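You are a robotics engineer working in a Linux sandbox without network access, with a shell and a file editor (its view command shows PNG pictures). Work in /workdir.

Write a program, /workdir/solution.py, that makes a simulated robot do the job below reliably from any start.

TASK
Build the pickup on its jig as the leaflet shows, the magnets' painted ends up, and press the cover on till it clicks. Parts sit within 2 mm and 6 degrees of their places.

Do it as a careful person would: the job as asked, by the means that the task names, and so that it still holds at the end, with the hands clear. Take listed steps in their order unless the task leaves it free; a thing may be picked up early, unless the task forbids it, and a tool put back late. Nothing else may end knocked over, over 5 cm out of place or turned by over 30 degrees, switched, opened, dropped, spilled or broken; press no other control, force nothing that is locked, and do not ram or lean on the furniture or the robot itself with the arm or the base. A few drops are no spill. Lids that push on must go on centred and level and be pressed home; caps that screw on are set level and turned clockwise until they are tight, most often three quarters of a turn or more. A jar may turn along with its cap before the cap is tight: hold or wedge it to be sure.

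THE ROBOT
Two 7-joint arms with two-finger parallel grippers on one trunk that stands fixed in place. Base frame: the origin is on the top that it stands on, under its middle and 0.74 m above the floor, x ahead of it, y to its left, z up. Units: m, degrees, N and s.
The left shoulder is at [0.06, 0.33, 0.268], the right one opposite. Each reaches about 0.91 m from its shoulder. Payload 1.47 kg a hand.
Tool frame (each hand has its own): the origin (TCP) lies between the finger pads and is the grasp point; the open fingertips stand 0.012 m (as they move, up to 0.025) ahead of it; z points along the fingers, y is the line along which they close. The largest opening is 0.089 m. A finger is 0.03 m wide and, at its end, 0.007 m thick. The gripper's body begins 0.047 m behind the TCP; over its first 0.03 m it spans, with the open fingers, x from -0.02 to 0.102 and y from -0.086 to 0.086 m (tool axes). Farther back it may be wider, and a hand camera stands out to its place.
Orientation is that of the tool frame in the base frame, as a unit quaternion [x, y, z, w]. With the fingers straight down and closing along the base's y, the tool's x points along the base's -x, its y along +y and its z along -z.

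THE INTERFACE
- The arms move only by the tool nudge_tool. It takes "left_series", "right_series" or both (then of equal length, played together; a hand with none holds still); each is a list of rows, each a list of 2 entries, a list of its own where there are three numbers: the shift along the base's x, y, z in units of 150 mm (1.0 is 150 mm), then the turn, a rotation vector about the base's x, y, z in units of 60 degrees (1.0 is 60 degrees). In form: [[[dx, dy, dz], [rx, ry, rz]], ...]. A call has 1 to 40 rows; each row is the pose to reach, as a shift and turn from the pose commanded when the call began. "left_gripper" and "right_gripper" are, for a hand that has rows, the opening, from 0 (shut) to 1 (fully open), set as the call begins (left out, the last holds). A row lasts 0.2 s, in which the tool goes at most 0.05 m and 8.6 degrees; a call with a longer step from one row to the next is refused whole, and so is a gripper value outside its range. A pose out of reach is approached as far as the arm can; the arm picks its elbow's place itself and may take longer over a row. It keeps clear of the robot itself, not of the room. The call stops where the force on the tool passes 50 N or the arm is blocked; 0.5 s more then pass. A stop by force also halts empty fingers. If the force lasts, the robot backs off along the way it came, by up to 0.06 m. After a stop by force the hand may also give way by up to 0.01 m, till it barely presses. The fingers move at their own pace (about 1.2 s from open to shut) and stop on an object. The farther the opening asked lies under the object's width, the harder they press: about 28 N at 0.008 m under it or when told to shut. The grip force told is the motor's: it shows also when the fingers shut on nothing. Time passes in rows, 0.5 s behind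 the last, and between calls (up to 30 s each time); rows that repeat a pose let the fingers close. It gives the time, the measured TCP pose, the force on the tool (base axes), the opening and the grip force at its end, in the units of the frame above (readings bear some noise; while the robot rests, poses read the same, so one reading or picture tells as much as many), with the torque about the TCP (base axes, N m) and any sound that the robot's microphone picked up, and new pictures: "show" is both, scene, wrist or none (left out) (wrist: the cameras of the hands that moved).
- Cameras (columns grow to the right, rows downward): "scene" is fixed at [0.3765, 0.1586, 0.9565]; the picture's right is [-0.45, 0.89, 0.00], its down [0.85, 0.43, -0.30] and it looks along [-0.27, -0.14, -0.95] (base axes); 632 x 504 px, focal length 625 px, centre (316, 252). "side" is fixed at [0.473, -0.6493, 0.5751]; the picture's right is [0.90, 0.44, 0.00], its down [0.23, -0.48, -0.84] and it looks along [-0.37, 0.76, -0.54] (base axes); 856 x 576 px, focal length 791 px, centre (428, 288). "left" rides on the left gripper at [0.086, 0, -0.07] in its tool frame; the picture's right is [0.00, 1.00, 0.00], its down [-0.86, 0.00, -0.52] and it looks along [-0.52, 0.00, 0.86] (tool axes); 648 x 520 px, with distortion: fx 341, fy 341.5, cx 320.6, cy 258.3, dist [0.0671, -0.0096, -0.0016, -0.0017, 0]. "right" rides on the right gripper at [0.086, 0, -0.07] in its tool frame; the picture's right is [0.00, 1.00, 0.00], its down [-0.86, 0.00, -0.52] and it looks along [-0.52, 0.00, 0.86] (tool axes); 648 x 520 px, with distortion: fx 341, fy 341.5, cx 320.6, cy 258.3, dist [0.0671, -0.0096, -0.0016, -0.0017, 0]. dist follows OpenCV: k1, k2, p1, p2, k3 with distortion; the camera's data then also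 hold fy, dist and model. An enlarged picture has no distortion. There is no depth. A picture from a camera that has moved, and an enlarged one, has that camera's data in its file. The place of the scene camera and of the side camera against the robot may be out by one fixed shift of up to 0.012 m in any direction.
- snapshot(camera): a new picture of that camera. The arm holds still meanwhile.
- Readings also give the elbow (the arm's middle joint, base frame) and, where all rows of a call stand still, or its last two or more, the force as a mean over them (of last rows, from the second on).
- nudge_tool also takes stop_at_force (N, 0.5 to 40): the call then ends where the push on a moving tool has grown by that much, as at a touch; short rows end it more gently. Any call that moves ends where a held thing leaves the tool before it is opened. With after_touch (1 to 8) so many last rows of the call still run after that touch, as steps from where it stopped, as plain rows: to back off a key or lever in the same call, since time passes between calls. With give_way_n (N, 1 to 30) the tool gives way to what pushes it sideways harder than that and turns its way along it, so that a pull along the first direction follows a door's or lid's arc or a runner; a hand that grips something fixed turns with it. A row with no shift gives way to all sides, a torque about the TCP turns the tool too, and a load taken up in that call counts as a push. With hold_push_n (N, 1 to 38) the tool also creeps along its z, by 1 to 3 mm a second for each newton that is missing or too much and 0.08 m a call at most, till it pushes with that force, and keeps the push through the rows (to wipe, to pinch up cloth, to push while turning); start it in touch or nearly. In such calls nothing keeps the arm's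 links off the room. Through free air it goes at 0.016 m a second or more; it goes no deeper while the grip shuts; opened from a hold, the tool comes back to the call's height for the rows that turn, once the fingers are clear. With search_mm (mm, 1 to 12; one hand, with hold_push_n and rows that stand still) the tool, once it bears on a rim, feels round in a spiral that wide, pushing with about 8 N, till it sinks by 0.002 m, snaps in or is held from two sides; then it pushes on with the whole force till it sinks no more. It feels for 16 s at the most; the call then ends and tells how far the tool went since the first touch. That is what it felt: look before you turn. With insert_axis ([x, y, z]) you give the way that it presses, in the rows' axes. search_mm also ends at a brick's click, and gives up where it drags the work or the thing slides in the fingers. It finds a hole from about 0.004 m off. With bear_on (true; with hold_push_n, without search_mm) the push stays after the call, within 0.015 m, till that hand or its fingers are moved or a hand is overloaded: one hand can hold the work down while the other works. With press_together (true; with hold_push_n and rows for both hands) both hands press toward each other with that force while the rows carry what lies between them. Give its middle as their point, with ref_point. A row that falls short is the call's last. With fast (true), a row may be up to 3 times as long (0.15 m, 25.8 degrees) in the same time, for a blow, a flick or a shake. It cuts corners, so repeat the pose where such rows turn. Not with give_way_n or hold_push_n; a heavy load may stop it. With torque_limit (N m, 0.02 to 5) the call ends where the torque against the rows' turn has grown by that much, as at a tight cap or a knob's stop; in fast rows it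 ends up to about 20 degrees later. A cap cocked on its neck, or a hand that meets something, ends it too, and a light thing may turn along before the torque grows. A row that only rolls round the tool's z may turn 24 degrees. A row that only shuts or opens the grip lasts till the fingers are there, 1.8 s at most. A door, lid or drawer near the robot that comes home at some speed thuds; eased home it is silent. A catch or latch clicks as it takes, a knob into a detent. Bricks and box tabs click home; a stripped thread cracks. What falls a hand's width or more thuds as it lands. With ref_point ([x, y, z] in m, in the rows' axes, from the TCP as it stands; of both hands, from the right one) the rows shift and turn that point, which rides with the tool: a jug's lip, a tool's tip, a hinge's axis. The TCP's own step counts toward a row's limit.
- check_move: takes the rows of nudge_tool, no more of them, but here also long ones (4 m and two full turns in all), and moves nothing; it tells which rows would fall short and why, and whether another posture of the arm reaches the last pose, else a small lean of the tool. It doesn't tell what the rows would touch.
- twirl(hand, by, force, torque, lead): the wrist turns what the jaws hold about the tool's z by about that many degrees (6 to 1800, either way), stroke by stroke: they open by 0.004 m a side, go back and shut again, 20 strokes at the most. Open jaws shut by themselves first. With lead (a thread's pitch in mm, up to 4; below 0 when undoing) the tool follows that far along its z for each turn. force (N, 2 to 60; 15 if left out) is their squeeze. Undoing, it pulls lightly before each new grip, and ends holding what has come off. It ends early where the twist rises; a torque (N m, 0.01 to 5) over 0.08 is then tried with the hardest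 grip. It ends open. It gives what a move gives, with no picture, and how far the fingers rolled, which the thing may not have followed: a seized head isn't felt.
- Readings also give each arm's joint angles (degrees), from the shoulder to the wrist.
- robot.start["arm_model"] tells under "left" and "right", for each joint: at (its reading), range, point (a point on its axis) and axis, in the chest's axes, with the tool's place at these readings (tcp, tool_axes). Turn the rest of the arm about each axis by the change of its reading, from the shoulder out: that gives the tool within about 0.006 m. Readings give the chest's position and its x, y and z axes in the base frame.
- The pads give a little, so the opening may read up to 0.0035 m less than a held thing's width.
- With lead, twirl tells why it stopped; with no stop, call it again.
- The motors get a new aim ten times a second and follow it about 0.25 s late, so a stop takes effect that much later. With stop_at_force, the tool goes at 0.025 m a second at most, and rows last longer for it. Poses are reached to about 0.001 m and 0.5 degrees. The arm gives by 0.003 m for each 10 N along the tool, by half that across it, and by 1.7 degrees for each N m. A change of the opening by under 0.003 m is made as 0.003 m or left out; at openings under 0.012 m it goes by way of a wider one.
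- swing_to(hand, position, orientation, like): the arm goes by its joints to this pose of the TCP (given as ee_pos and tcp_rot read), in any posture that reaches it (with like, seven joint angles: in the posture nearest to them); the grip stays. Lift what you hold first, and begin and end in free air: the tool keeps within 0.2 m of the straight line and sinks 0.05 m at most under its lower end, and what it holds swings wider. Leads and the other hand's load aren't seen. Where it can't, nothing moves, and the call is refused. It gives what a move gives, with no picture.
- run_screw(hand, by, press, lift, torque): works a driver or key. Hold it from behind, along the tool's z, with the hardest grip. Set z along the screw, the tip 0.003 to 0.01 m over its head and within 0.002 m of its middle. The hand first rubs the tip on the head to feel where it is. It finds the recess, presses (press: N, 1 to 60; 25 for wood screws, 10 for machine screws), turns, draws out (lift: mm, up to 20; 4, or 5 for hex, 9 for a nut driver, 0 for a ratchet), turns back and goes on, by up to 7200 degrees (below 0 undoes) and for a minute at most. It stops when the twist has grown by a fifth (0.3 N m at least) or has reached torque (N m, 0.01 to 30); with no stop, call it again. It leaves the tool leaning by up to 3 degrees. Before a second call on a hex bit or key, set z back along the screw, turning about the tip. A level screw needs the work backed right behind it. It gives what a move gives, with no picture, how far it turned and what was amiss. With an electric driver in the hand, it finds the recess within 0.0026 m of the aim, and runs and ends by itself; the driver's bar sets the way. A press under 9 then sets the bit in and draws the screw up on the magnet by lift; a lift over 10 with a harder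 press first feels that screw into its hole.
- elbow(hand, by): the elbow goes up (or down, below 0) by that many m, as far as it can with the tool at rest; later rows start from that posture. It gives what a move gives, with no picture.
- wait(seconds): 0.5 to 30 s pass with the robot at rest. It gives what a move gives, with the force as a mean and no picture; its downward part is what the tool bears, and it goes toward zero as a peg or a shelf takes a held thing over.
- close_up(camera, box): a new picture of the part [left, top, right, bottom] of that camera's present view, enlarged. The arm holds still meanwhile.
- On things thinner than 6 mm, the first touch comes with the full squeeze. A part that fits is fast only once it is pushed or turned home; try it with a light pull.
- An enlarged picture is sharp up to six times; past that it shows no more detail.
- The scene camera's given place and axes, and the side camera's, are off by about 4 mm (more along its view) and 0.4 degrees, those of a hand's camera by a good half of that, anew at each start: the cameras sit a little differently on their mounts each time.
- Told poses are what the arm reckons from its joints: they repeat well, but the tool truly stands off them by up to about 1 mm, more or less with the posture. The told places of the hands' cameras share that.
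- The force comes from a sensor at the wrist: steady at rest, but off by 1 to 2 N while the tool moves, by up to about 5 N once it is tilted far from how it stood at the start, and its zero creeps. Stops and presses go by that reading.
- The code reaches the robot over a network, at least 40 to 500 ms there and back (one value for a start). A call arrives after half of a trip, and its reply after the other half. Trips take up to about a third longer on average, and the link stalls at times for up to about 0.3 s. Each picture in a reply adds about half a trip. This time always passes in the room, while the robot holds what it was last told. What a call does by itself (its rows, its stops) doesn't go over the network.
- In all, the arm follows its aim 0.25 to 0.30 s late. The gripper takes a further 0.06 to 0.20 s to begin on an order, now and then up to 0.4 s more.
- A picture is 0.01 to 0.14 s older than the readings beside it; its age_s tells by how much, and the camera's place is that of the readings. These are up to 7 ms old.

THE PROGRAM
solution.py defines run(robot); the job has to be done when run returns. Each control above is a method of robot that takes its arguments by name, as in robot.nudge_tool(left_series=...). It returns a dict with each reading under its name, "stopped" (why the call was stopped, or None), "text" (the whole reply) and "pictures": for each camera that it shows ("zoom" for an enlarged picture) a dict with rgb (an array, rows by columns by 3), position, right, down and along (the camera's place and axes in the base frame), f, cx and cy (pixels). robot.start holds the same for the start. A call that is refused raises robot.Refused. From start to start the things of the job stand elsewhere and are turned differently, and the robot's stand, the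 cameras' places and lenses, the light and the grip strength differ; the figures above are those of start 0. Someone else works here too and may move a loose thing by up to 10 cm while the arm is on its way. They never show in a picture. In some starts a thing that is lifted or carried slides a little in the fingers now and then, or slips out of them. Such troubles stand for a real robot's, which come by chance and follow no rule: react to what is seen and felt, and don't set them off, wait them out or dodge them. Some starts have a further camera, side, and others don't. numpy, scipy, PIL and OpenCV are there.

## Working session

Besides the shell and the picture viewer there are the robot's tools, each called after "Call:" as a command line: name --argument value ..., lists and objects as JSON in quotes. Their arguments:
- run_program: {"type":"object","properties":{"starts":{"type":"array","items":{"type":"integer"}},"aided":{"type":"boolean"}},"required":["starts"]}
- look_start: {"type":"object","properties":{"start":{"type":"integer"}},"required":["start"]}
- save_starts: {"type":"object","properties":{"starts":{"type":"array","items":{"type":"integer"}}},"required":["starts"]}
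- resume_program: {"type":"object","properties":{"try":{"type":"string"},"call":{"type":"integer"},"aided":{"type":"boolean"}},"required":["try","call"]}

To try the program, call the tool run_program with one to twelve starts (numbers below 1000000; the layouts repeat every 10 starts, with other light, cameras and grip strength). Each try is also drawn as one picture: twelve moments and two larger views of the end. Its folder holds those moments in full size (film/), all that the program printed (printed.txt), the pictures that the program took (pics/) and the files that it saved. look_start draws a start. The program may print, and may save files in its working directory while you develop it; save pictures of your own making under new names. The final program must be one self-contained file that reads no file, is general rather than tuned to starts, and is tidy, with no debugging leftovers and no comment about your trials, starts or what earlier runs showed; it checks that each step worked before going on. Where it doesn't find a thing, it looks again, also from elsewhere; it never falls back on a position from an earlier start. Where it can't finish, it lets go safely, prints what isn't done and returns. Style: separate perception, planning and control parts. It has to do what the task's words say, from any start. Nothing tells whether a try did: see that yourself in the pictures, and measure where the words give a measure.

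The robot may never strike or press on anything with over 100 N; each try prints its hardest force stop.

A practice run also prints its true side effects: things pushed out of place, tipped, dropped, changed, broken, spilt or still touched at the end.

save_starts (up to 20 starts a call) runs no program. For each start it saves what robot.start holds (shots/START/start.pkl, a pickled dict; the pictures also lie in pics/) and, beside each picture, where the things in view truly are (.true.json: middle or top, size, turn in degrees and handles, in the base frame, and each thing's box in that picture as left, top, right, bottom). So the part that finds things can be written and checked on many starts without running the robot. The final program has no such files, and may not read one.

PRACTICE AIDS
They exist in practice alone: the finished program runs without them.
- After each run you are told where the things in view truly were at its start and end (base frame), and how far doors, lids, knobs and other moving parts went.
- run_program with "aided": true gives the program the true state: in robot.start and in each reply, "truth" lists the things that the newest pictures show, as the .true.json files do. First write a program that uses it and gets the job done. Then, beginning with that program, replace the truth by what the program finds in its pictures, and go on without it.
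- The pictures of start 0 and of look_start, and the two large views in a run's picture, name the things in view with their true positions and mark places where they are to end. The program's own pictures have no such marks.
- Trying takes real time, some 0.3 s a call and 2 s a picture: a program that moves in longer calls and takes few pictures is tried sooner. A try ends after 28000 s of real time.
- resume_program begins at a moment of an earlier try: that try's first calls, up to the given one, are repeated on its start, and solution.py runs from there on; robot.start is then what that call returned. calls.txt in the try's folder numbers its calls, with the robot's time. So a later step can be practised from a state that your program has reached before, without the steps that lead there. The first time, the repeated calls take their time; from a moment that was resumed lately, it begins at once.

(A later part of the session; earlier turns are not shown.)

```bash
cd /workdir; cat src/c_see.py src/c_see2.py
```

```text
# ======================================================================================
# Perception: pictures, and finding a shape in them
# ======================================================================================

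def camera_pose(picture):
    axes = np.column_stack([picture["right"], picture["down"], picture["along"]])
    return rigid(1000 * np.array(picture["position"]), Rotation.from_matrix(axes).as_matrix())


class View:
    """An undistorted picture, the pose of its camera and the solids that block its sight."""

    def __init__(self, picture, pose, blinds=()):
        self.pose, self.eye, self.blinds = pose, pose[:3, 3], list(blinds)
        self.focal, self.centre = picture["f"], np.array([picture["cx"], picture["cy"]]) - 0.5
        self.image = cv2.GaussianBlur(np.log(picture["rgb"].astype(np.float32) + 12), (0, 0), 0.8)
        self.size = np.array(self.image.shape[1::-1])

    def project(self, points):
        p = (points - self.eye) @ self.pose[:3, :3]
        return self.centre + self.focal * p[..., :2] / np.maximum(p[..., 2:], 1.0)

    def scale(self, point):
        """Pixels to a millimetre at a point."""
        return self.focal / max((point - self.eye) @ self.pose[:3, 2], 1.0)

    def at_height(self, points, z):
        """Where the lines of sight through the points reach a height."""
        rays = points - self.eye
        return self.eye + rays * (z - self.eye[2]) / rays[..., 2:]

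    def footprint(self, z):
        """Where the picture's corners fall on a level plane, or a far point for those that don't."""
        rays = unit(np.c_[rectangle(*self.size, *(self.size / 2 - self.centre)), np.full(4, self.focal)]) @ self.pose[:3, :3].T
        return self.eye + rays * (z - self.eye[2]) / np.minimum(rays[:, 2:], -0.2)

    def aim(self, z):
        return self.at_height(carried(self.pose, np.r_[self.size / 2 - self.centre, self.focal]), z)

    def colours(self, pixels, blur=0.0):
        image = cv2.GaussianBlur(self.image, (0, 0), blur) if blur > 0.5 else self.image
        return cv2.remap(image, pixels.astype(np.float32), None, cv2.INTER_LINEAR, borderMode=cv2.BORDER_REPLICATE)

    def frames(self, points):
        pixels = self.project(points)
        return np.all((pixels > 3) & (pixels < self.size - 4), -1)

    def shows(self, points, solids=()):
        seen = self.frames(points)
        for solid in self.blinds:
            seen &= ~solid.hides(points, self.eye, 0.2)
        for solid in solids:
            seen &= ~solid.hides(points, self.eye)
        return seen


def facing_edges(edges, eye, solids=()):
    """The edge samples that show from a point, with tangents that have the thing on their left."""
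    left, right = ((edges[:, k] * (eye - edges[:, 0])).sum(1) > 0 for k in (2, 3))
    edges = edges.copy()
    edges[right, 1] *= -1
    edges = edges[left != right]
    for solid in solids:
        edges = edges[~solid.hides(edges[:, 0], eye)]
    return edges


def find_edges(view, edges, reach):
    """Looks across each edge sample, so many pixels either way, for the likeliest step in colour.

    Gives the pixels found, the directions searched, how far each step can be trusted, and whether its tone is right.
    """
    pixels = view.project(edges[:, 0])
    along = unit(view.project(edges[:, 0] + 0.1 * edges[:, 1]) - pixels)
    inward = along[:, ::-1] * [1, -1]
    steps = np.arange(-np.ceil(reach) - 2, np.ceil(reach) + 2.5)
    lines = pixels[:, None] + steps[:, None] * inward[:, None]
    profile = np.mean([view.colours(lines + k * along[:, None]) for k in (-1.5, 0, 1.5)], 0)
    change = profile[:, 2:] - profile[:, :-2]
    plain, toned = np.linalg.norm(change, axis=2), np.einsum("nsc,ntc->nst", change, edges[:, 4:]).max(2)
    toned = np.where(edges[:, 4].any(1)[:, None], toned, 0.7 * plain)
    strength = np.maximum(toned, 0) + 0.3 * plain
    before, peak, after = strength[:, :-2], strength[:, 1:-1], strength[:, 2:]
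    merit = np.sqrt(peak) * ((peak >= before) & (peak >= after)) * np.exp(-0.7 * (steps[2:-2] / reach) ** 2)
    best = np.arange(len(edges)), merit.argmax(1)
    fraction = 0.5 * (before - after)[best] / np.minimum((before - 2 * peak + after)[best], -1e-6)
    offsets = steps[2:-2][best[1]] + np.clip(fraction, -0.5, 0.5)
    trust = np.clip(peak[best] / 0.04 - 0.5, 0, 1) * (merit[best] > 0)
    return pixels + offsets[:, None] * inward, inward, trust, toned[:, 1:-1][best] > 0


class Match:
    """A thing's edges paired with the steps in colour that the views show within some millimetres of them."""

    def __init__(self, thing, views, reach, others=()):
        edges, self.pairs, trust, in_tone, facing = moved_edges(thing.shape.edges, thing.pose), [], [[]], [[]], 0
        for view in views:
            shown = facing_edges(edges, view.eye, thing.solids)
            facing += len(shown)
            shown = shown[view.shows(shown[:, 0], others)]
            if len(shown):
                scale = view.scale(thing.middle)
                pixels, inward, trusted, toned = find_edges(view, shown, max(2.0, reach * scale))
                self.pairs.append((view, carried(inverse(thing.pose), shown[:, 0]), pixels, inward / (1 + scale / 4)))
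                trust.append(trusted)
                in_tone.append(toned)
        self.trust, self.in_tone = np.concatenate(trust), np.concatenate(in_tone)
        self.sight = len(self.trust) / max(facing, 1)

    def misses(self, pose):
        """How far each edge is off at a pose, in units of a pixel and a quarter of a millimetre."""
        return np.concatenate([[]] + [((view.project(carried(pose, points)) - pixels) * inward).sum(1)
                                      for view, points, pixels, inward in self.pairs])

    def support(self, pose, tolerance=0.6):
        borne_out = self.trust * (0.4 + 0.6 * self.in_tone) * (np.abs(self.misses(pose)) < tolerance)
        return float(borne_out.sum() / max(len(borne_out), 1) * min(self.sight / 0.25, 1))


def fit(thing, views, spread, reach=2.0, others=(), pivot=0.0):
    """The thing, moved so that its edges lie on those in the views.

    spread: how far it may be from where it is believed to be, along and about its own axes, which meet at the height pivot.
    """
    def pose(change):
        return thing.pose @ rigid(UP * pivot) @ twist(change) @ rigid(-UP * pivot)

    change, prior = np.zeros(6), np.diag(np.asarray(spread, float) ** -2.0)
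    for stage in (reach, 0.6 * reach, 0.3 * reach + 0.2, 0.5, 0.4):
        match = Match(Thing(thing.shape, pose(change)), views, stage, others)
        for _ in range(3):
            miss = match.misses(pose(change))
            slopes = np.column_stack([match.misses(pose(change + 0.01 * e)) - miss for e in np.eye(6)]) / 0.01
            weights = match.trust / (1 + (miss / (0.8 * stage)) ** 2) * 80 / max(len(miss), 80) / 0.3 ** 2
            change -= np.linalg.solve(slopes.T * weights @ slopes + prior, slopes.T * weights @ miss + prior @ change)
    return Thing(thing.shape, pose(change), match.support(pose(change)), match.sight)


class Plan:
    """What a view shows of a level plane, as a picture in the base frame's x and y."""

    def __init__(self, view, z, cell, around=None, radius=400.0):
        around, corners = view.aim(z) if around is None else around, view.footprint(z)[:, :2]
        low = np.maximum(corners.min(0), around[:2] - radius)
        high = np.maximum(np.minimum(corners.max(0), around[:2] + radius), low + 8 * cell)
        x, y = np.meshgrid(*[np.arange(a, b, cell) for a, b in zip(low, high)])
        self.cell, self.points = cell, np.dstack([x, y, np.full(x.shape, float(z))])
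        self.image = view.colours(view.project(self.points), 0.35 * cell * view.scale(view.aim(z)))
        self.seen = view.frames(self.points).astype(np.uint8)

    def slopes(self, tone):
        """The directions in which a tone rises, each as long as the rise is plain, up to one."""
        level = self.image @ tone.astype(np.float32)
        rise = np.dstack([cv2.Sobel(level, -1, 1, 0), cv2.Sobel(level, -1, 0, 1)]) / 4
        rise *= cv2.erode(self.seen, np.ones((3, 3)))[..., None]
        return rise / np.sqrt((rise ** 2).sum(2, keepdims=True) + 0.08 ** 2)


def peaks(score, apart, count):
    """Indices of the highest values that lie some cells apart, best first."""
    tops = np.argwhere(score >= cv2.dilate(score, np.ones((2 * int(apart) + 1,) * 2)))
    return [tuple(top) for top in tops[np.argsort(-score[tuple(tops.T)])[:count]]]


def guesses(shape, tone, plan, yaws, count):
    """The level poses at which a shape's plainest edges best match the steps of a tone in a plan view."""
    edges = shape.edges[np.abs(shape.edges[:, 0, 2] - shape.level) < 2.5]
    half = int(np.linalg.norm(edges[:, 0, :2], axis=1).max() / plan.cell) + 2
    slopes = cv2.copyMakeBorder(plan.slopes(tone), half, half, half, half, cv2.BORDER_CONSTANT)
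    slopes = cv2.GaussianBlur(slopes, (0, 0), 0.7)
    scores = []
    for yaw in yaws:
        turned = moved_edges(edges, flat(0, 0, 0, yaw))
        columns, rows = np.round(turned[:, 0, :2] / plan.cell).astype(int).T + half
        template = np.zeros((2 * half + 1, 2 * half + 1, 2), np.float32)
        np.add.at(template, (rows, columns), np.cross(UP, turned[:, 1])[:, :2] / len(edges))
        scores.append(cv2.matchTemplate(slopes, template, cv2.TM_CCORR))
    best, which = np.max(scores, 0), np.argmax(scores, 0)
    return [flat(*(plan.points[top] - UP * shape.level), yaws[which[top]]) for top in peaks(best, 5 / plan.cell, count)]


# ======================================================================================
# Perception: finding the things of the job
# ======================================================================================

FIXTURES, PARTS = (JIG, RACK, BOARD), (PLATE, BOBBIN, COVER)
LEVEL, LOOSE = (5, 5, 2, 0.15, 0.15, 3), (4, 4, 5, 10, 5, 4)
STANDING, LEANING, LYING = (2, 2, 0.01, 0.01, 0.01, 0.01), (0.5, 0.5, 0.01, 4, 4, 0.01), (0.01, 2, 2, 1, 0.01, 0.01)
RARITY = {STANDING: 0.0, LEANING: 0.08, LYING: 0.14}
CAP_TONES = {RED_MAGNET: np.array([1, -1.5, 0.5]), BLUE_MAGNET: np.array([-1, 0, 1])}


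def best_of(things):
    return max(things, key=lambda thing: thing.merit, default=None)


def solids_of(things):
    return [solid for thing in things for solid in thing.solids]


def true_mount(view, tool, opening):
    """The camera's pose on its hand, from how it sees the fingers; None if they are not plain to see."""
    shape = finger_shape(opening)
    fingers = best_of(fit(Thing(shape, tool @ rigid(shift)), [view], (3, 3, 4, 0.25, 0.25, 0.25), 2.5)
                      for shift in itertools.product((0, -3.5, 3.5), repeat=3))
    return inverse(fingers.pose) @ view.pose if fingers.support > 0.8 else None


def find_fixture(shape, view, yaw=None):
    """A large thing that stands level on the table, turned anyhow or to about a yaw."""
    yaws = np.arange(0, 180, 3.0) if yaw is None else yaw + np.arange(-42, 43, 1.5)
    poses = guesses(shape, shape.tone, Plan(view, shape.level, 2.5), yaws, 3)
    poses += [pose @ flat(0, 0, 0, 180) for pose in poses if shape is JIG and yaw is None]
    return best_of(fit(Thing(shape, pose), [view], LEVEL, 4.0) for pose in poses)


def find_leaflet(view, jig_pose):
    """The leaflet, which stands behind the jig and faces about the same way."""
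    yaws = heading(jig_pose[:3, 0]) + np.arange(-42, 43, 1.5)
    poses = guesses(LEAFLET, LEAFLET.tone, Plan(view, LEAFLET.level, 2.5), yaws, 60)
    behind = [pose for pose in poses if carried(inverse(jig_pose), pose[:3, 3])[1] > 120]
    return best_of(fit(Thing(LEAFLET, pose), [view], LEVEL, 4.0) for pose in behind[:6])


def find_part(shape, view, floor=10.0):
    """The plate, the bobbin or the cover, lying level or propped on an edge."""
    plan, yaws = Plan(view, floor + shape.level, 1.6), np.arange(0, 360 / len(shape.turns), 5.0)
    poses = [pose for tone in np.atleast_2d(shape.tone) for pose in guesses(shape, tone, plan, yaws, 3)]
    poses += [pose @ rigid((0, -8, 0), spin("z", 180)) for pose in poses if len(shape.turns) == 1]
    best = best_of(fit(Thing(shape, pose), [view], LOOSE, 3.0) for pose in poses)
    if 0.3 < best.support < 0.85:
        top = rigid(UP * shape.height)
        level = flat(*carried(best.pose, top[:3, 3]), heading(best.pose[:3, 0]))
        tilts = [rigid(R=spin("x", roll) @ spin("y", pitch)) for roll in (-26, 0, 26) for pitch in (-9, 0, 9)]
        best = best_of([best] + [fit(Thing(shape, level @ tilt @ inverse(top)), [view], LOOSE, 3.0) for tilt in tilts])
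    return best


def refit(thing, view, others=(), height=None):
    """A thing that is known to within a few millimetres, as a new view shows it; level if its height is given."""
    pose, spread = thing.pose, LOOSE
    if height is not None:
        pose, spread = flat(*pose[:2, 3], height, heading(pose[:3, 0])), LEVEL
    best = fit(Thing(thing.shape, pose), [view], spread, 3.0, others)
    for shifts in ([(x, y, 0) for x in (-4, 0, 4) for y in (-3.5, 3.5)], [(x, 0, 0) for x in (-7, -3.5, 3.5, 7)]):
        best = best_of([best] + [fit(Thing(thing.shape, pose @ rigid(shift)), [view], spread, 3.0, others) for shift in shifts])
        pose = pose @ rigid((0, carried(inverse(pose), best.pose[:3, 3])[1], 0))
    return best


def cap_spots(shape, view):
    """Points on the lines of sight along which a dot of a magnet's paint stands out from all round it."""
    plan = Plan(view, shape.level, 0.8)
    paint = cv2.GaussianBlur(plan.image @ CAP_TONES[shape].astype(np.float32), (0, 0), 1.0 / plan.cell)
    span = np.arange(-10, 11) * plan.cell
    ring = np.abs(np.hypot(span[:, None], span) - 6.3) < 0.6 * plan.cell
    contrast = (paint - cv2.dilate(paint, ring.astype(np.uint8))) * cv2.erode(plan.seen, np.ones((11, 11)))
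    return [plan.points[(np.linalg.norm(plan.points - plan.points[top], axis=2) < 6) & (paint > paint[top] - contrast[top] / 2)].mean(0)
            for top in peaks(contrast, 6 / plan.cell, 12) if contrast[top] > 0.36]


def floor_under(point, ground):
    """The height at which a thing would rest there, on the table or on one of some level things."""
    return max([solid.top for solid in solids_of(ground) if solid.distance((*point[:2], solid.top - 0.8)) < 0], default=0.0)


def slid(pose, point, eye, height):
    """A pose, moved along the line of sight till a point that rides with it is at a height.

    A picture tells a thing's direction much better than its distance.
    """
    return shifted(pose, (point - eye) * (height - point[2]) / (point - eye)[2])


def grounded(thing, view, ground):
    """A fixture set on the table, or a part lifted out of what it lies on."""
    floor = 0.0 if thing.shape in FIXTURES else min(floor_under(corner, ground) for corner in thing.corners)
    lift = floor - (thing.pose[2, 3] if thing.shape in FIXTURES else thing.corners[:, 2].min())
    if lift < 0 and thing.shape not in FIXTURES:
        return thing
    return replace(thing, pose=slid(thing.pose, thing.cap, view.eye, thing.cap[2] + lift))


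def gleam(magnet, view):
    """How plainly, from 0 to 1, a view shows the streak of light that runs along a magnet's bare steel."""
    points = carried(magnet.pose, np.outer(np.arange(1.5, magnet.shape.height - 5), UP))
    across = unit(np.cross(magnet.pose[:3, 2], view.eye - magnet.middle))
    profile = view.colours(view.project(points[:, None] + np.outer(np.linspace(-3.6, 3.6, 25), across))).mean(2)
    ridge = profile[:, 7:-7] - np.maximum(profile[:, :-14], profile[:, 14:])
    return float(np.tanh(ridge / 0.3).mean(0).max())


def sightings_of(point, rays):
    """How many of some lines of sight, each an eye and a spot, pass through a point."""
    misses = [np.linalg.norm(np.cross(point - eye, unit(spot - eye))) / (1.5 + 0.004 * np.linalg.norm(spot - eye)) for eye, spot in rays]
    return np.exp(-np.square(misses)).sum()


def magnet_guesses(shape, view, spot, ground):
    """Yields (pose, spread) for the ways a magnet could stand, lie or lean in the rack with its cap on a line of sight."""
    nearest = min(ground, key=lambda thing: thing.solids[0].distance(spot), default=None)
    along = (1, 0, 0) if nearest is None else nearest.pose[:3, 0]
    holes = [carried(rack.pose, (x, 0, RACK_FLOOR)) for rack in ground if rack.shape is RACK for x in RACK_HOLES]
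    for floor in {0.0} | {solid.top for solid in solids_of(ground) if solid.distance(view.at_height(spot, solid.top)) < 40}:
        foot = view.at_height(spot, floor + shape.level) - shape.level * UP
        if floor_under(foot, ground) == floor and all(np.linalg.norm(foot - bottom) > 10 for bottom in holes):
            yield rigid(foot, axes_from(UP, along)), STANDING
        cap = view.at_height(spot, floor + POLE_RADIUS)
        lying = max((Thing(shape, rigid(cap - shape.level * axis, axes_from(axis, -UP))) for axis in spin("z", range(0, 360, 2))[..., 0]),
                    key=lambda magnet: gleam(magnet, view))
        if floor_under(lying.middle, ground) == floor:
            yield lying.pose, LYING
    for bottom in holes:
        cap, pivot = view.at_height(spot, RACK_FLOOR + shape.level), bottom + 4 * UP
        if np.linalg.norm((cap - bottom)[:2]) < 2:
            yield rigid(cap - shape.level * UP, axes_from(UP, along)), STANDING
        if angle_between(cap - pivot, UP) < 22:
            yield rigid(pivot - 4 * unit(cap - pivot), axes_from(cap - pivot, along)), LEANING


def find_magnet(shape, spot, views, ground, rays=()):
    """The magnet whose cap the first view shows at a spot; all views and earlier lines of sight tell how it stands."""
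    others = [solid for solid in solids_of(ground) if solid.distance(spot) < 40]

    def promise(guess):
        match = Match(Thing(shape, guess[0]), views, 0.8, others)
        return (match.support(guess[0]) + match.support(guess[0], 1.3)) / 2

    def likelihood(guess):
        magnet = Thing(shape, guess[0])
        length = np.linalg.norm(np.cross(magnet.pose[:3, 2], unit(views[0].eye - magnet.middle)))
        streak = length * (gleam(magnet, views[0]) - 0.2)
        return promise(guess) - RARITY[guess[1]] + 0.5 * streak + 0.2 * sightings_of(magnet.cap, rays)

    fitted = [(fit(Thing(shape, pose), views, spread, 1.3, others).pose, spread)
              for pose, spread in magnet_guesses(shape, views[0], spot, ground)]
    best = max(fitted, key=likelihood, default=None)
    return best and replace(fit(Thing(shape, best[0]), views[:1], best[1], 0.6, others), support=promise(best))


def find_held(shape, tool, grip, view):
    """A part between the fingers, which may have slid or turned in the plane of their pads."""
    spread, pivot = (3, 0.5, 2, 2, 3, 0.7), shape.height - 4
    slips = [(0, 0, 0), (0, -3, 0), (0, -6, 0), (0, 0, -10), (0, 0, 10), (3, 0, 0), (-3, 0, 0)]
    if shape in MAGNETS:
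        # It is too small to show its distance or its tilt towards the camera, so it is taken to slide along its axis.
        grip = rigid(grip[:3, 3], axes_from(grip[:3, 2], np.cross((0, 1, 0), grip[:3, 2])))
        spread, slips = (0.01, 0.3, 3, 0.3, 0.5, 0.01), slips[:3]
    starts = [tool @ grip @ rigid((x, 0, z + pivot), spin("y", turn)) @ rigid(-UP * pivot) for x, z, turn in slips]
    found = [fit(Thing(shape, pose), [view], spread, 1.6, pivot=pivot) for pose in starts]
    return max(found, key=lambda part: part.support + 0.1 * (part is found[0]))
```

```bash
cd /workdir; cat src/c_see3.py src/d_arm.py src/f_control.py
```

```text
# ======================================================================================
# Perception: what is known to be on the table
# ======================================================================================

class Bench:
    """The things that stand or lie about, and the steps that are built on the jig."""

    def __init__(self):
        self.things, self.built = [], []
        self.rays = {shape: [] for shape in MAGNETS}  # the latest lines of sight to dots of each paint

    def all(self, *shapes):
        return [thing for thing in self.things if thing.shape in shapes]

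    def one(self, shape):
        return best_of(self.all(shape))

    def knows(self, *shapes):
        return all(any(thing.support > 0 for thing in self.all(shape)) for shape in shapes)

    def swap(self, old, new):
        self.things = [thing for thing in self.things if thing not in old] + new

    def seated(self, step):
        return Thing(step.shape, self.one(JIG).pose @ step.seat)

    def assembly(self):
        return [self.seated(step) for step in self.built] if self.all(JIG) else []

    def clear_lift(self, step):
        """The lift above its seat at which a part is well clear of the assembly."""
        return max(thing.corners[:, 2].max() for thing in self.all(JIG) + self.assembly()) + 7 - step.seat[2, 3]

    def solids(self, *without):
        return solids_of(thing for thing in self.things + self.assembly() if thing not in without)

    def ground(self):
        """The things on which a loose part may rest."""
        return self.all(*FIXTURES) + [part for part in self.assembly() if part.shape not in MAGNETS]

    def solids_near(self, thing):
        return [solid for solid in self.solids(thing) if solid.distance(thing.middle) < 80]

    def wanted(self):
        """The shapes of the parts that are still to be built, one for each."""
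        return [step.shape for step in STEPS if step not in self.built]

    def locate(self, shape, view):
        """Looks all over a view for a fixture or a larger part. The jig keeps its front once that is known."""
        if shape in PARTS:
            return find_part(shape, view)
        return find_fixture(shape, view, heading(self.one(JIG).pose[:3, 0]) if shape is JIG and self.built else None)

    def is_real(self, thing, view):
        """Whether a thing shows well in a view, the right way up, and is no picture on the leaflet."""
        printed = any(solid.hides(view.at_height(thing.middle, 0)[None], view.eye)[0] for solid in solids_of(self.all(LEAFLET)))
        return thing.support > thing.shape.proof and thing.merit > 0.58 and not thing.lies and not printed

    def search(self, shapes, view):
        """Looks for the fixtures, or for those of the larger parts that are still to be built."""
        for shape in shapes:
            found = self.locate(shape, view) if shape in FIXTURES or shape in self.wanted() else None
            if found and self.is_real(found, view):
                self.swap(self.all(shape), [best_of(self.all(shape) + [found])])

    def review(self, view):
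        """Brings the things that a view shows up to date."""
        for thing in self.all(*FIXTURES) + self.all(*PARTS):
            if view.frames(thing.corners).mean() > 0.3:
                found = refit(thing, view, self.solids_near(thing), 0.0 if thing.shape in FIXTURES else None)
                if found.support < thing.shape.proof + 0.05:
                    found = best_of([found, self.locate(thing.shape, view)])
                if self.is_real(found, view):
                    self.swap([thing], [grounded(found, view, self.ground())])
        found = [magnet for shape in MAGNETS for magnet in self.magnets(shape, self.spots(shape, view), [view]) if magnet.support > 0.3]
        stale = [magnet for magnet in self.all(*MAGNETS) if self.should_show(magnet, view)
                 or any(np.linalg.norm(magnet.cap - new.cap) < 10 for new in found if new.shape is magnet.shape)]
        self.swap(stale, found)

    def spots(self, shape, view):
        """The dots of a magnet's paint in a view, but for those that are printed or belong to the pickup."""
        blinds = solids_of(self.all(LEAFLET) + [part for part in self.assembly() if part.shape in MAGNETS])
        return [spot for spot in cap_spots(shape, view)
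                if not any(solid.hides(view.at_height(spot, 0)[None], view.eye, 3.0)[0] for solid in blinds)]

    def magnets(self, shape, spots, views):
        found = [find_magnet(shape, spot, views, self.ground(), self.rays[shape]) for spot in spots]
        self.rays[shape] = (self.rays[shape] + [(views[0].eye, spot) for spot in spots])[-14:]
        return list(filter(None, found))

    def should_show(self, magnet, view):
        around = magnet.cap + np.c_[circle(12, corners=8), np.zeros(8)]
        return view.shows(around, self.solids_near(magnet)).all()

    def measure(self, thing, views):
        """A thing as a close view and some wider ones show it; None if they don't."""
        if thing.shape in MAGNETS:
            spots = [spot for spot in self.spots(thing.shape, views[0])
                     if np.linalg.norm(views[0].at_height(spot, thing.cap[2]) - thing.cap) < 8]
            found = best_of(self.magnets(thing.shape, spots, views))
        else:
            found = fit(thing, views, LOOSE, 2.0)
            if found.tilt < 3.5:
                level = Thing(thing.shape, flat(*found.pose[:3, 3], heading(found.pose[:3, 0])))
                found = grounded(fit(level, views, (1, 1, 1, 0.01, 0.01, 1), 1.0), views[0], self.ground())
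        return found if found and found.support > 0.45 else None

    def candidates(self, step):
        """The things that may serve for a step. One that was left on the jig goes first, as it is in the way."""
        things, base = self.all(step.shape), self.one(JIG).solids[0]
        return [thing for thing in things if base.distance((*thing.middle[:2], 0)) <= 0] or things

    def room_for(self, step, fixed):
        """The rack and a free shift that takes it away from a step's part right beside it, or (None, None)."""
        for rack, part in itertools.product(self.all(RACK), self.candidates(step)):
            beside = [thing for thing in self.things if rack.solids[0].distance((*thing.middle[:2], 0)) > 0]
            shift = -32 * np.sign(carried(inverse(rack.pose), part.middle)[1]) * rack.pose[:3, 1]
            moved = rack.solids[0].placed(rigid(shift))
            if (part in beside and rack.solids[0].distance(part.corners).min() < 20
                    and all(moved.distance(thing.corners).min() > 20 for thing in beside)
                    and all(moved.distance(solid.corners).min() > 5 for solid in fixed)):
                return rack, shift
        return None, None

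    def nearest(self, shape, point, within):
        near = [thing for thing in self.all(shape) if np.linalg.norm(thing.middle - point) < within]
        return min(near, key=lambda thing: np.linalg.norm(thing.middle - point), default=None)

    def sight_assembly(self, view, held, surely):
        """The jig's pose as a near view shows it, with that view's own errors; None if the jig is not there.

        held: the next part, unless it is set in; surely: whether the jig is known well enough to be only trimmed.
        """
        jig, others = self.one(JIG), held.solids if held else []
        whole = Thing(assembly_shape(len(self.built), 0 if held else 1), jig.pose)
        found = fit(whole, [view], (1.5, 1.5, 1.5, 0.1, 0.1, 0.5), 1.5, others)
        if found.sight > 0.15 and (found.support < 0.6 or not surely):
            found = max(found, refit(whole, view, others, 0.0), key=lambda thing: thing.support + 0.03 * (thing is found))
        if found.sight > 0.15 and found.support < 0.55:
            anew = refit(replace(whole, pose=find_fixture(JIG, view, heading(jig.pose[:3, 0])).pose), view, others, 0.0)
            found = max(found, anew, key=lambda thing: thing.support + 0.1 * (thing is found))
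        if found.support < 0.4:
            self.swap([jig], [replace(jig, support=jig.support * (found.sight < 0.3))])
            return jig.pose if self.knows(JIG) else None
        pose = self.by_bobbin(found.pose, view, others) if self.wanted()[0] in MAGNETS else found.pose
        top = carried(pose, UP * PIN_TOP)
        x, y, _ = view.at_height(top, PIN_TOP)
        self.swap([jig], [Thing(JIG, flat(x, y, 0, heading(pose[:3, 0])), found.support, found.sight)])
        return pose

    def by_bobbin(self, jig_pose, view, others):
        """The jig's pose, trimmed to suit the bobbin, which has some play on its pins."""
        magnets = solids_of(Thing(step.shape, jig_pose @ step.seat) for step in self.built if step.shape in MAGNETS)
        bobbin = fit(Thing(BOBBIN, jig_pose @ STEPS[1].seat), [view], (0.5, 0.5, 0.5, 0.1, 0.1, 0.5), 1.0, others + magnets)
        return bobbin.pose @ inverse(STEPS[1].seat) if bobbin.support > 0.6 else jig_pose

    def lift_of(self, step, view, jig_pose):
        """How far a part stands above its seat; None if the view doesn't show it there."""
        seat = jig_pose @ step.seat
        others = solids_of(Thing(built.shape, jig_pose @ built.seat) for built in self.built
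                           if step.shape is not COVER or built.shape in MAGNETS)
        found = max((fit(Thing(step.shape, raised(seat, lift)), [view], (0.3, 0.3, 3, 2, 2, 0.5), 1.2, others)
                     for lift in np.arange(0, step.caught + 2, 2.0)), key=lambda part: part.support)
        return float(gap(seat, found.pose)[2]) if found.support > 0.5 else None


# ======================================================================================
# Planning: the robot's shape and reach
# ======================================================================================

def beads(start, end, radius, spacing=28.0):
    """Spheres (x, y, z, radius) strung from one point to another."""
    count = int(np.ceil(np.linalg.norm(np.subtract(end, start)) / spacing)) + 1
    return np.c_[np.linspace(start, end, count), np.full(count, float(radius))]


@cache
def hand_spheres(opening):
    """The gripper without its fingertips, with the camera, in the tool frame."""
    w = opening / 2
    parts = [beads((0, 0, -150), (0, 0, -120), 40), beads((40, 0, -112), (88, 0, -82), 11, 15),
             beads((99, -4, -78), (99, 4, -78), 21), beads((-42, -13, -107), (-42, 13, -107), 17),
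             beads((-42, -13, -92), (-42, 13, -92), 17)]
    for s in (-1, 1):
        parts += [beads((0, 20 * s, -110), (0, 26 * s, -72), 31),
                  beads((0, 48 * s, -66), (0, (w + 24) * s, tip_reach(opening) - 58), 17, 18),
                  beads((0, (w + 9) * s, tip_reach(opening) - 42), (0, (w + 4) * s, tip_reach(opening) - 28), 12, 14)]
    return np.vstack(parts)


@cache
def guard_spheres(opening):
    """The room that the robot's control keeps between a hand and the arms' columns, in the tool frame."""
    jaws = [[(0, s * (42.6 + 0.3 * opening), -47, 36.5), (0, s * (0.45 * opening - 2.6), 9.7, 43.8)] for s in (-1, 1)]
    return np.array([(97, 0, -75, 32), (-28, 0, -87, 52), *jaws[0], *jaws[1]])


LOAD_SPHERE = np.array([0.0, 0, 10, 45])


class Arm:
    """Kinematics of one arm. Postures are arrays of seven joint angles, singly or in stacks."""

    UPPER = np.array([52.5, 0.0, 293.0])
    FORE = np.array([-77.5, 0.0, 342.5])
    WRIST_TO_TCP = np.array([-76.0, 0.0, 246.8])
    FLIP = np.diag([-1.0, -1.0, 1.0])
    LINKS = ((0, (0, 0, -240), (0, 0, -20), 46), (1, (0, -5, 0), (0, 30, 0), 51),
             (2, (0, 78, 0), (0, 74, 107), 49), (2, (0, 45, 122), (0, 0, 132), 47), (2, (0, 0, 160), (0, 0, 200), 45),
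             (3, (15, 0, 230), (52, 0, 293), 47), (4, (0, -72, 0), (-70, -72, 95), 46),
             (4, (-77, -40, 110), (-77, 0, 100), 45), (4, (-77, 0, 130), (-77, 0, 190), 43),
             (5, (0, -20, -130), (0, -58, -90), 38), (5, (0, -60, -60), (0, -50, 0), 40),
             (6, (0, 25, 0), (-76, 0, 0), 44), (6, (-76, 0, 25), (-76, 0, 80), 41))
    COLUMN = np.array([(16, 0, 64, 47), (-23, -6, 67, 54), (-9, 2, 127, 42), (11, -4, 139, 43), (-4, 3, 188, 50), (0, 0, 250, 53)])

    def __init__(self, start, hand):
        model = start["arm_model"][hand]
        chest = np.array(start["chest axes"]).T
        self.shoulder = 1000 * (chest @ model["point"][0] + start["chest position"])
        self.side = float(np.sign(model["axis"][0][2]))
        self.signs = np.array([self.side, 1.0] * 3 + [self.side])
        self.limits = np.array(model["range"])
        strings = [(link, beads(a, b, r) * [1, self.side, 1, 1]) for link, a, b, r in self.LINKS]
        self.link_of = np.concatenate([np.full(len(s), link) for link, s in strings])
        self.link_spheres = np.vstack([s for _, s in strings])
        self.column = self.COLUMN * [1, -np.sign(self.shoulder[1]), 1, 1] + np.r_[self.shoulder[:2], 0, 0]

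    def frames(self, postures):
        """Rotations and origins of the foot, the six links and the tool."""
        q = np.atleast_2d(postures) * self.signs
        R = [np.tile(np.eye(3), (len(q), 1, 1))]
        for i, axis in enumerate("zyzyzyz"):
            R.append(R[-1] @ spin(axis, q[:, i]))
        R[7] = R[7] @ self.FLIP
        shoulder = np.tile(self.shoulder, (len(q), 1))
        elbow = shoulder + R[3] @ self.UPPER
        wrist = elbow + R[4] @ self.FORE
        origins = [shoulder] * 4 + [elbow, wrist, wrist, wrist + R[6] @ self.WRIST_TO_TCP]
        return np.stack(R, 1), np.stack(origins, 1)

    def tool(self, posture):
        R, origins = self.frames(posture)
        return rigid(origins[0, 7], R[0, 7])

    def on_tool(self, postures, points):
        R, origins = self.frames(postures)
        return origins[:, 7, None] + points @ R[:, 7].transpose(0, 2, 1)

    def spheres(self, postures, opening, loaded=False):
        """Centres, radii and link numbers of the spheres that enclose the arm, the hand (7) and, if asked, its load."""
        hand = np.vstack([hand_spheres(opening)] + [LOAD_SPHERE] * loaded)
        local = np.vstack([self.link_spheres, hand])
        link = np.r_[self.link_of, np.full(len(hand), 7)]
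        R, origins = self.frames(postures)
        return origins[:, link] + np.einsum("nsij,sj->nsi", R[:, link], local[:, :3]), local[:, 3], link

    def margin(self, postures):
        """How far the nearest joint is from the end of its range."""
        return np.minimum(postures - self.limits[:, 0], self.limits[:, 1] - postures).min(-1)

    def postures(self, T, step=4.0):
        """All postures within range that reach a tool pose, for evenly spaced angles of the last joint."""
        q7 = np.arange(self.limits[6, 0] + 1, self.limits[6, 1], step)
        R6 = T[:3, :3] @ self.FLIP @ spin("z", -q7)
        reach = T[:3, 3] - R6 @ self.WRIST_TO_TCP - self.shoulder
        a, b = np.linalg.norm(self.UPPER), np.linalg.norm(self.FORE)
        cosine = ((reach ** 2).sum(1) - a * a - b * b) / (2 * a * b)
        q4 = angle_between(self.UPPER, self.FORE) + np.degrees(np.arccos(np.clip(cosine, -1, 1)))
        in_forearm = spin("y", -q4) @ self.UPPER + self.FORE
        pitch_axis = R6[:, :, 1]
        across = reach - (reach * pitch_axis).sum(1, keepdims=True) * pitch_axis
        share = in_forearm[:, 2] / np.maximum(np.linalg.norm(across, axis=1), 1e-9)
        ok = (np.abs(cosine) < 1) & (np.abs(share) < 1)
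        found = []
        for wrist_way, shoulder_way in itertools.product((1, -1), repeat=2):
            rest = wrist_way * np.sqrt(np.maximum(1 - share ** 2, 0))
            z = share[:, None] * unit(across) + rest[:, None] * np.cross(pitch_axis, unit(across))
            x = unit((reach - in_forearm[:, 2:] * z) * np.sign(in_forearm[:, :1]))
            R4 = np.stack([x, np.cross(z, x), z], 2)
            S, W, s = R4 @ spin("y", -q4), R4.transpose(0, 2, 1) @ R6, shoulder_way
            angles = np.degrees([np.arctan2(s * S[:, 1, 2], s * S[:, 0, 2]), s * np.arccos(np.clip(S[:, 2, 2], -1, 1)),
                                 np.arctan2(s * S[:, 2, 1], -s * S[:, 2, 0]), np.radians(q4),
                                 np.arctan2(-W[:, 0, 1], W[:, 1, 1]), np.arctan2(-W[:, 2, 0], W[:, 2, 2]),
                                 np.radians(q7)])
            found.append(angles.T[ok] * self.signs)
        found = np.vstack(found)
        return found[self.margin(found) > 0]

    def follow(self, posture, T):
        """The posture that the arm drifts into on a straight move to a tool pose, or None if it cannot."""
        q = np.array(posture, float)
        for _ in range(60):
            R, origins = (a[0] for a in self.frames(q))
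            error = gap(rigid(origins[7], R[7]), T)
            size = max(np.linalg.norm(error[:3]) / 15, np.linalg.norm(error[3:]) / 6)
            if size < 0.01:
                return q
            axes = np.array([R[i + 1][:, 1 if i % 2 else 2] for i in range(7)]) * self.signs[:, None]
            J = np.vstack([np.radians(np.cross(axes, origins[7] - origins[1:])).T, axes.T])
            q = q + J.T @ np.linalg.solve(J @ J.T + 1e-3 * np.eye(6), error / max(size, 1))
            if self.margin(q) < 0:
                return None
        return None


# ======================================================================================
# Control: the arms and their cameras
# ======================================================================================

def series(hand, rows):
    """Rows of shifts and rotation vectors as the robot takes them."""
    return {hand + "_series": (np.array(rows) / np.repeat([150, 60], 3)).reshape(-1, 2, 3).tolist()}


class Hands:
    """The two arms, driven by poses. Keeps the latest readings and the poses last commanded."""

    FULL_OPENING = 88.9

    def __init__(self, robot):
        self.robot, self.readings = robot, dict(robot.start)
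        self.aims = {hand: self.tool(hand) for hand in HANDS}
        self.clicks = 0

    def call(self, control, **arguments):
        try:
            reply = getattr(self.robot, control)(**arguments)
        except self.robot.Refused as refusal:
            raise Refusal(f"the robot refused a move: {refusal}") from refusal
        self.readings.update(reply)
        self.clicks += any(line.startswith("heard") and ("snap" in line or "click" in line) for line in reply["text"].splitlines())
        return reply

    def tool(self, hand):
        R = Rotation.from_quat(self.readings[hand + "_tcp_rot"]).as_matrix()
        return rigid(1000 * np.array(self.readings[hand + "_ee_pos"]), R)

    def posture(self, hand):
        return np.array(self.readings[hand + "_joint angles"], float)

    def postures(self):
        return {hand: self.posture(hand) for hand in HANDS}

    def opening(self, hand):
        return 1000 * self.readings[hand + "_grip_width"]

    def rows(self, hand, poses, step):
        """The rows that lead straight from pose to pose in steps of some millimetres at most."""
        rows = [np.zeros(6)]
        for start, pose in zip([self.aims[hand], *poses], poses):
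            way = gap(start, pose)
            count = int(np.ceil(max(np.linalg.norm(way[:3]) / step, np.linalg.norm(way[3:]) / 6.5, 1)))
            rows += list(np.linspace(rows[-1], gap(self.aims[hand], pose), min(count, 40) + 1)[1:])
        return rows[1:]

    def nudge(self, hand, pose, step, opening=None, via=(), **feel):
        """Plays the rows of a move to a pose; feel holds nudge_tool's arguments for touching and pushing."""
        arguments = series(hand, self.rows(hand, [*via, pose], step))
        if opening is not None:
            arguments[hand + "_gripper"] = min(opening / self.FULL_OPENING, 1.0)
        reply = self.call("nudge_tool", **arguments, **feel)
        arrived = not reply["stopped"] and np.linalg.norm(gap(pose, self.tool(hand))[:3]) < 3
        self.aims[hand] = pose if arrived else self.tool(hand)
        return reply

    def move(self, hand, pose, opening=None, step=25.0):
        """Moves straight through free air."""
        for _ in range(2):
            reply = self.nudge(hand, pose, step, opening)
            if reply["stopped"]:
                raise Trouble(reply["stopped"])
            if self.aims[hand] is pose:
                return
        raise Trouble(f"the {hand} hand fell short of its pose")

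    def can_follow(self, hand, way):
        """Whether the robot finds all of a way in reach."""
        rows = [gap(self.aims[hand], pose) for pose in way[::-(len(way) // 40 + 1)][::-1]]
        return "short" not in self.call("check_move", **series(hand, rows))["text"]

    def glide(self, hand, way):
        """Follows a way of closely spaced poses through free air."""
        for first in range(0, len(way), 26):
            *via, pose = way[first:first + 26]
            reply = self.nudge(hand, pose, 24.0, via=via)
            if self.aims[hand] is not pose:
                raise Trouble(reply["stopped"] or f"the {hand} hand fell short on its way")

    def set_opening(self, hand, opening):
        self.nudge(hand, self.aims[hand], 1.0, opening)

    def feel_towards(self, hand, pose, force):
        """Moves slowly to a pose, or till the push has grown by a force."""
        start = self.aims[hand]
        reply = self.nudge(hand, pose, 2.0, stop_at_force=force)
        if "row's line" in (reply["stopped"] or ""):
            way = unit(gap(start, pose)[:3])
            self.aims[hand] = shifted(start, way * (gap(start, self.tool(hand))[:3] @ way))
        return reply

    def feel_for_hole(self, hand, force, width):
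        """Presses down and feels round in a spiral till the held thing sinks in."""
        self.nudge(hand, self.aims[hand], 1.0, hold_push_n=force, search_mm=width, insert_axis=[0, 0, -1])
        self.aims[hand] = self.tool(hand)

    def line_up(self, hand, pose, shifts, point=np.eye(4)):
        """Nears a pose by way of some shifts from it, trimming off how far a point of the tool stays beside its way.

        Gives the pose to command in order to reach the one wanted.
        """
        aim = pose @ point
        for shift in shifts:
            self.move(hand, shifted(aim, shift) @ inverse(point), step=12.0)
            error = gap(self.tool(hand) @ point, shifted(pose @ point, shift))
            error[:3] -= unit(shift) * (unit(shift) @ error[:3])
            trim = twist(0.7 * error)
            aim = rigid(aim[:3, 3] + trim[:3, 3], trim[:3, :3] @ aim[:3, :3])
        return aim @ inverse(point)

    def swing(self, hand, pose, posture):
        """Goes by the joints to a pose."""
        reply = self.call("swing_to", hand=hand, position=(pose[:3, 3] / 1000).tolist(), like=posture.tolist(),
                          orientation=Rotation.from_matrix(pose[:3, :3]).as_quat().tolist())
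        self.aims[hand] = self.tool(hand) if reply["stopped"] else pose
        if reply["stopped"]:
            raise Trouble(reply["stopped"])


class Eyes:
    """The cameras on the hands."""

    def __init__(self, hands):
        self.hands = hands
        self.lenses = hands.robot.start["pictures"]
        self.mounts = {hand: inverse(hands.tool(hand)) @ camera_pose(self.lenses[hand]) for hand in HANDS}
        self.trued = set()

    def box(self, hand, points):
        """The part of a hand camera's picture that frames some points."""
        lens = self.lenses[hand]
        size = np.array(lens["rgb"].shape[1::-1])
        p = carried(inverse(self.hands.tool(hand) @ self.mounts[hand]), points)
        pixels = np.clip([lens["cx"], lens["cy"]] + lens["f"] * p[:, :2] / np.maximum(p[:, 2:], 1), 0, size)
        half = size / 2 * max((np.ptp(pixels, axis=0) / size).max(), 1 / 6)
        middle = np.clip((pixels.min(0) + pixels.max(0)) / 2, half, size - half)
        return [int(round(v)) for v in np.r_[middle - half, middle + half]]

    def view(self, hand, points):
        """An enlarged view of some points."""
        picture = self.hands.call("close_up", camera=hand, box=self.box(hand, points))["pictures"]["zoom"]
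        tool = self.hands.tool(hand)
        fingers = Thing(finger_shape(self.hands.opening(hand)), tool)
        return View(picture, tool @ self.mounts[hand], fingers.solids + TRUNK)

    def view_round(self, hand, centre, radius):
        return self.view(hand, centre + np.c_[circle(radius), np.zeros(16)])

    def true_up(self, hand):
        """Measures, once, how a camera sits on its empty hand."""
        if hand not in self.trued:
            self.hands.set_opening(hand, 40)
            tool = self.hands.tool(hand)
            view = self.view(hand, carried(tool, [(18, -42, 28), (18, 42, 28), (-16, -42, -12), (-16, 42, -12)]))
            view.blinds = []
            mount = true_mount(view, tool, self.hands.opening(hand))
            if mount is not None:
                self.mounts[hand] = mount
                self.trued.add(hand)
```

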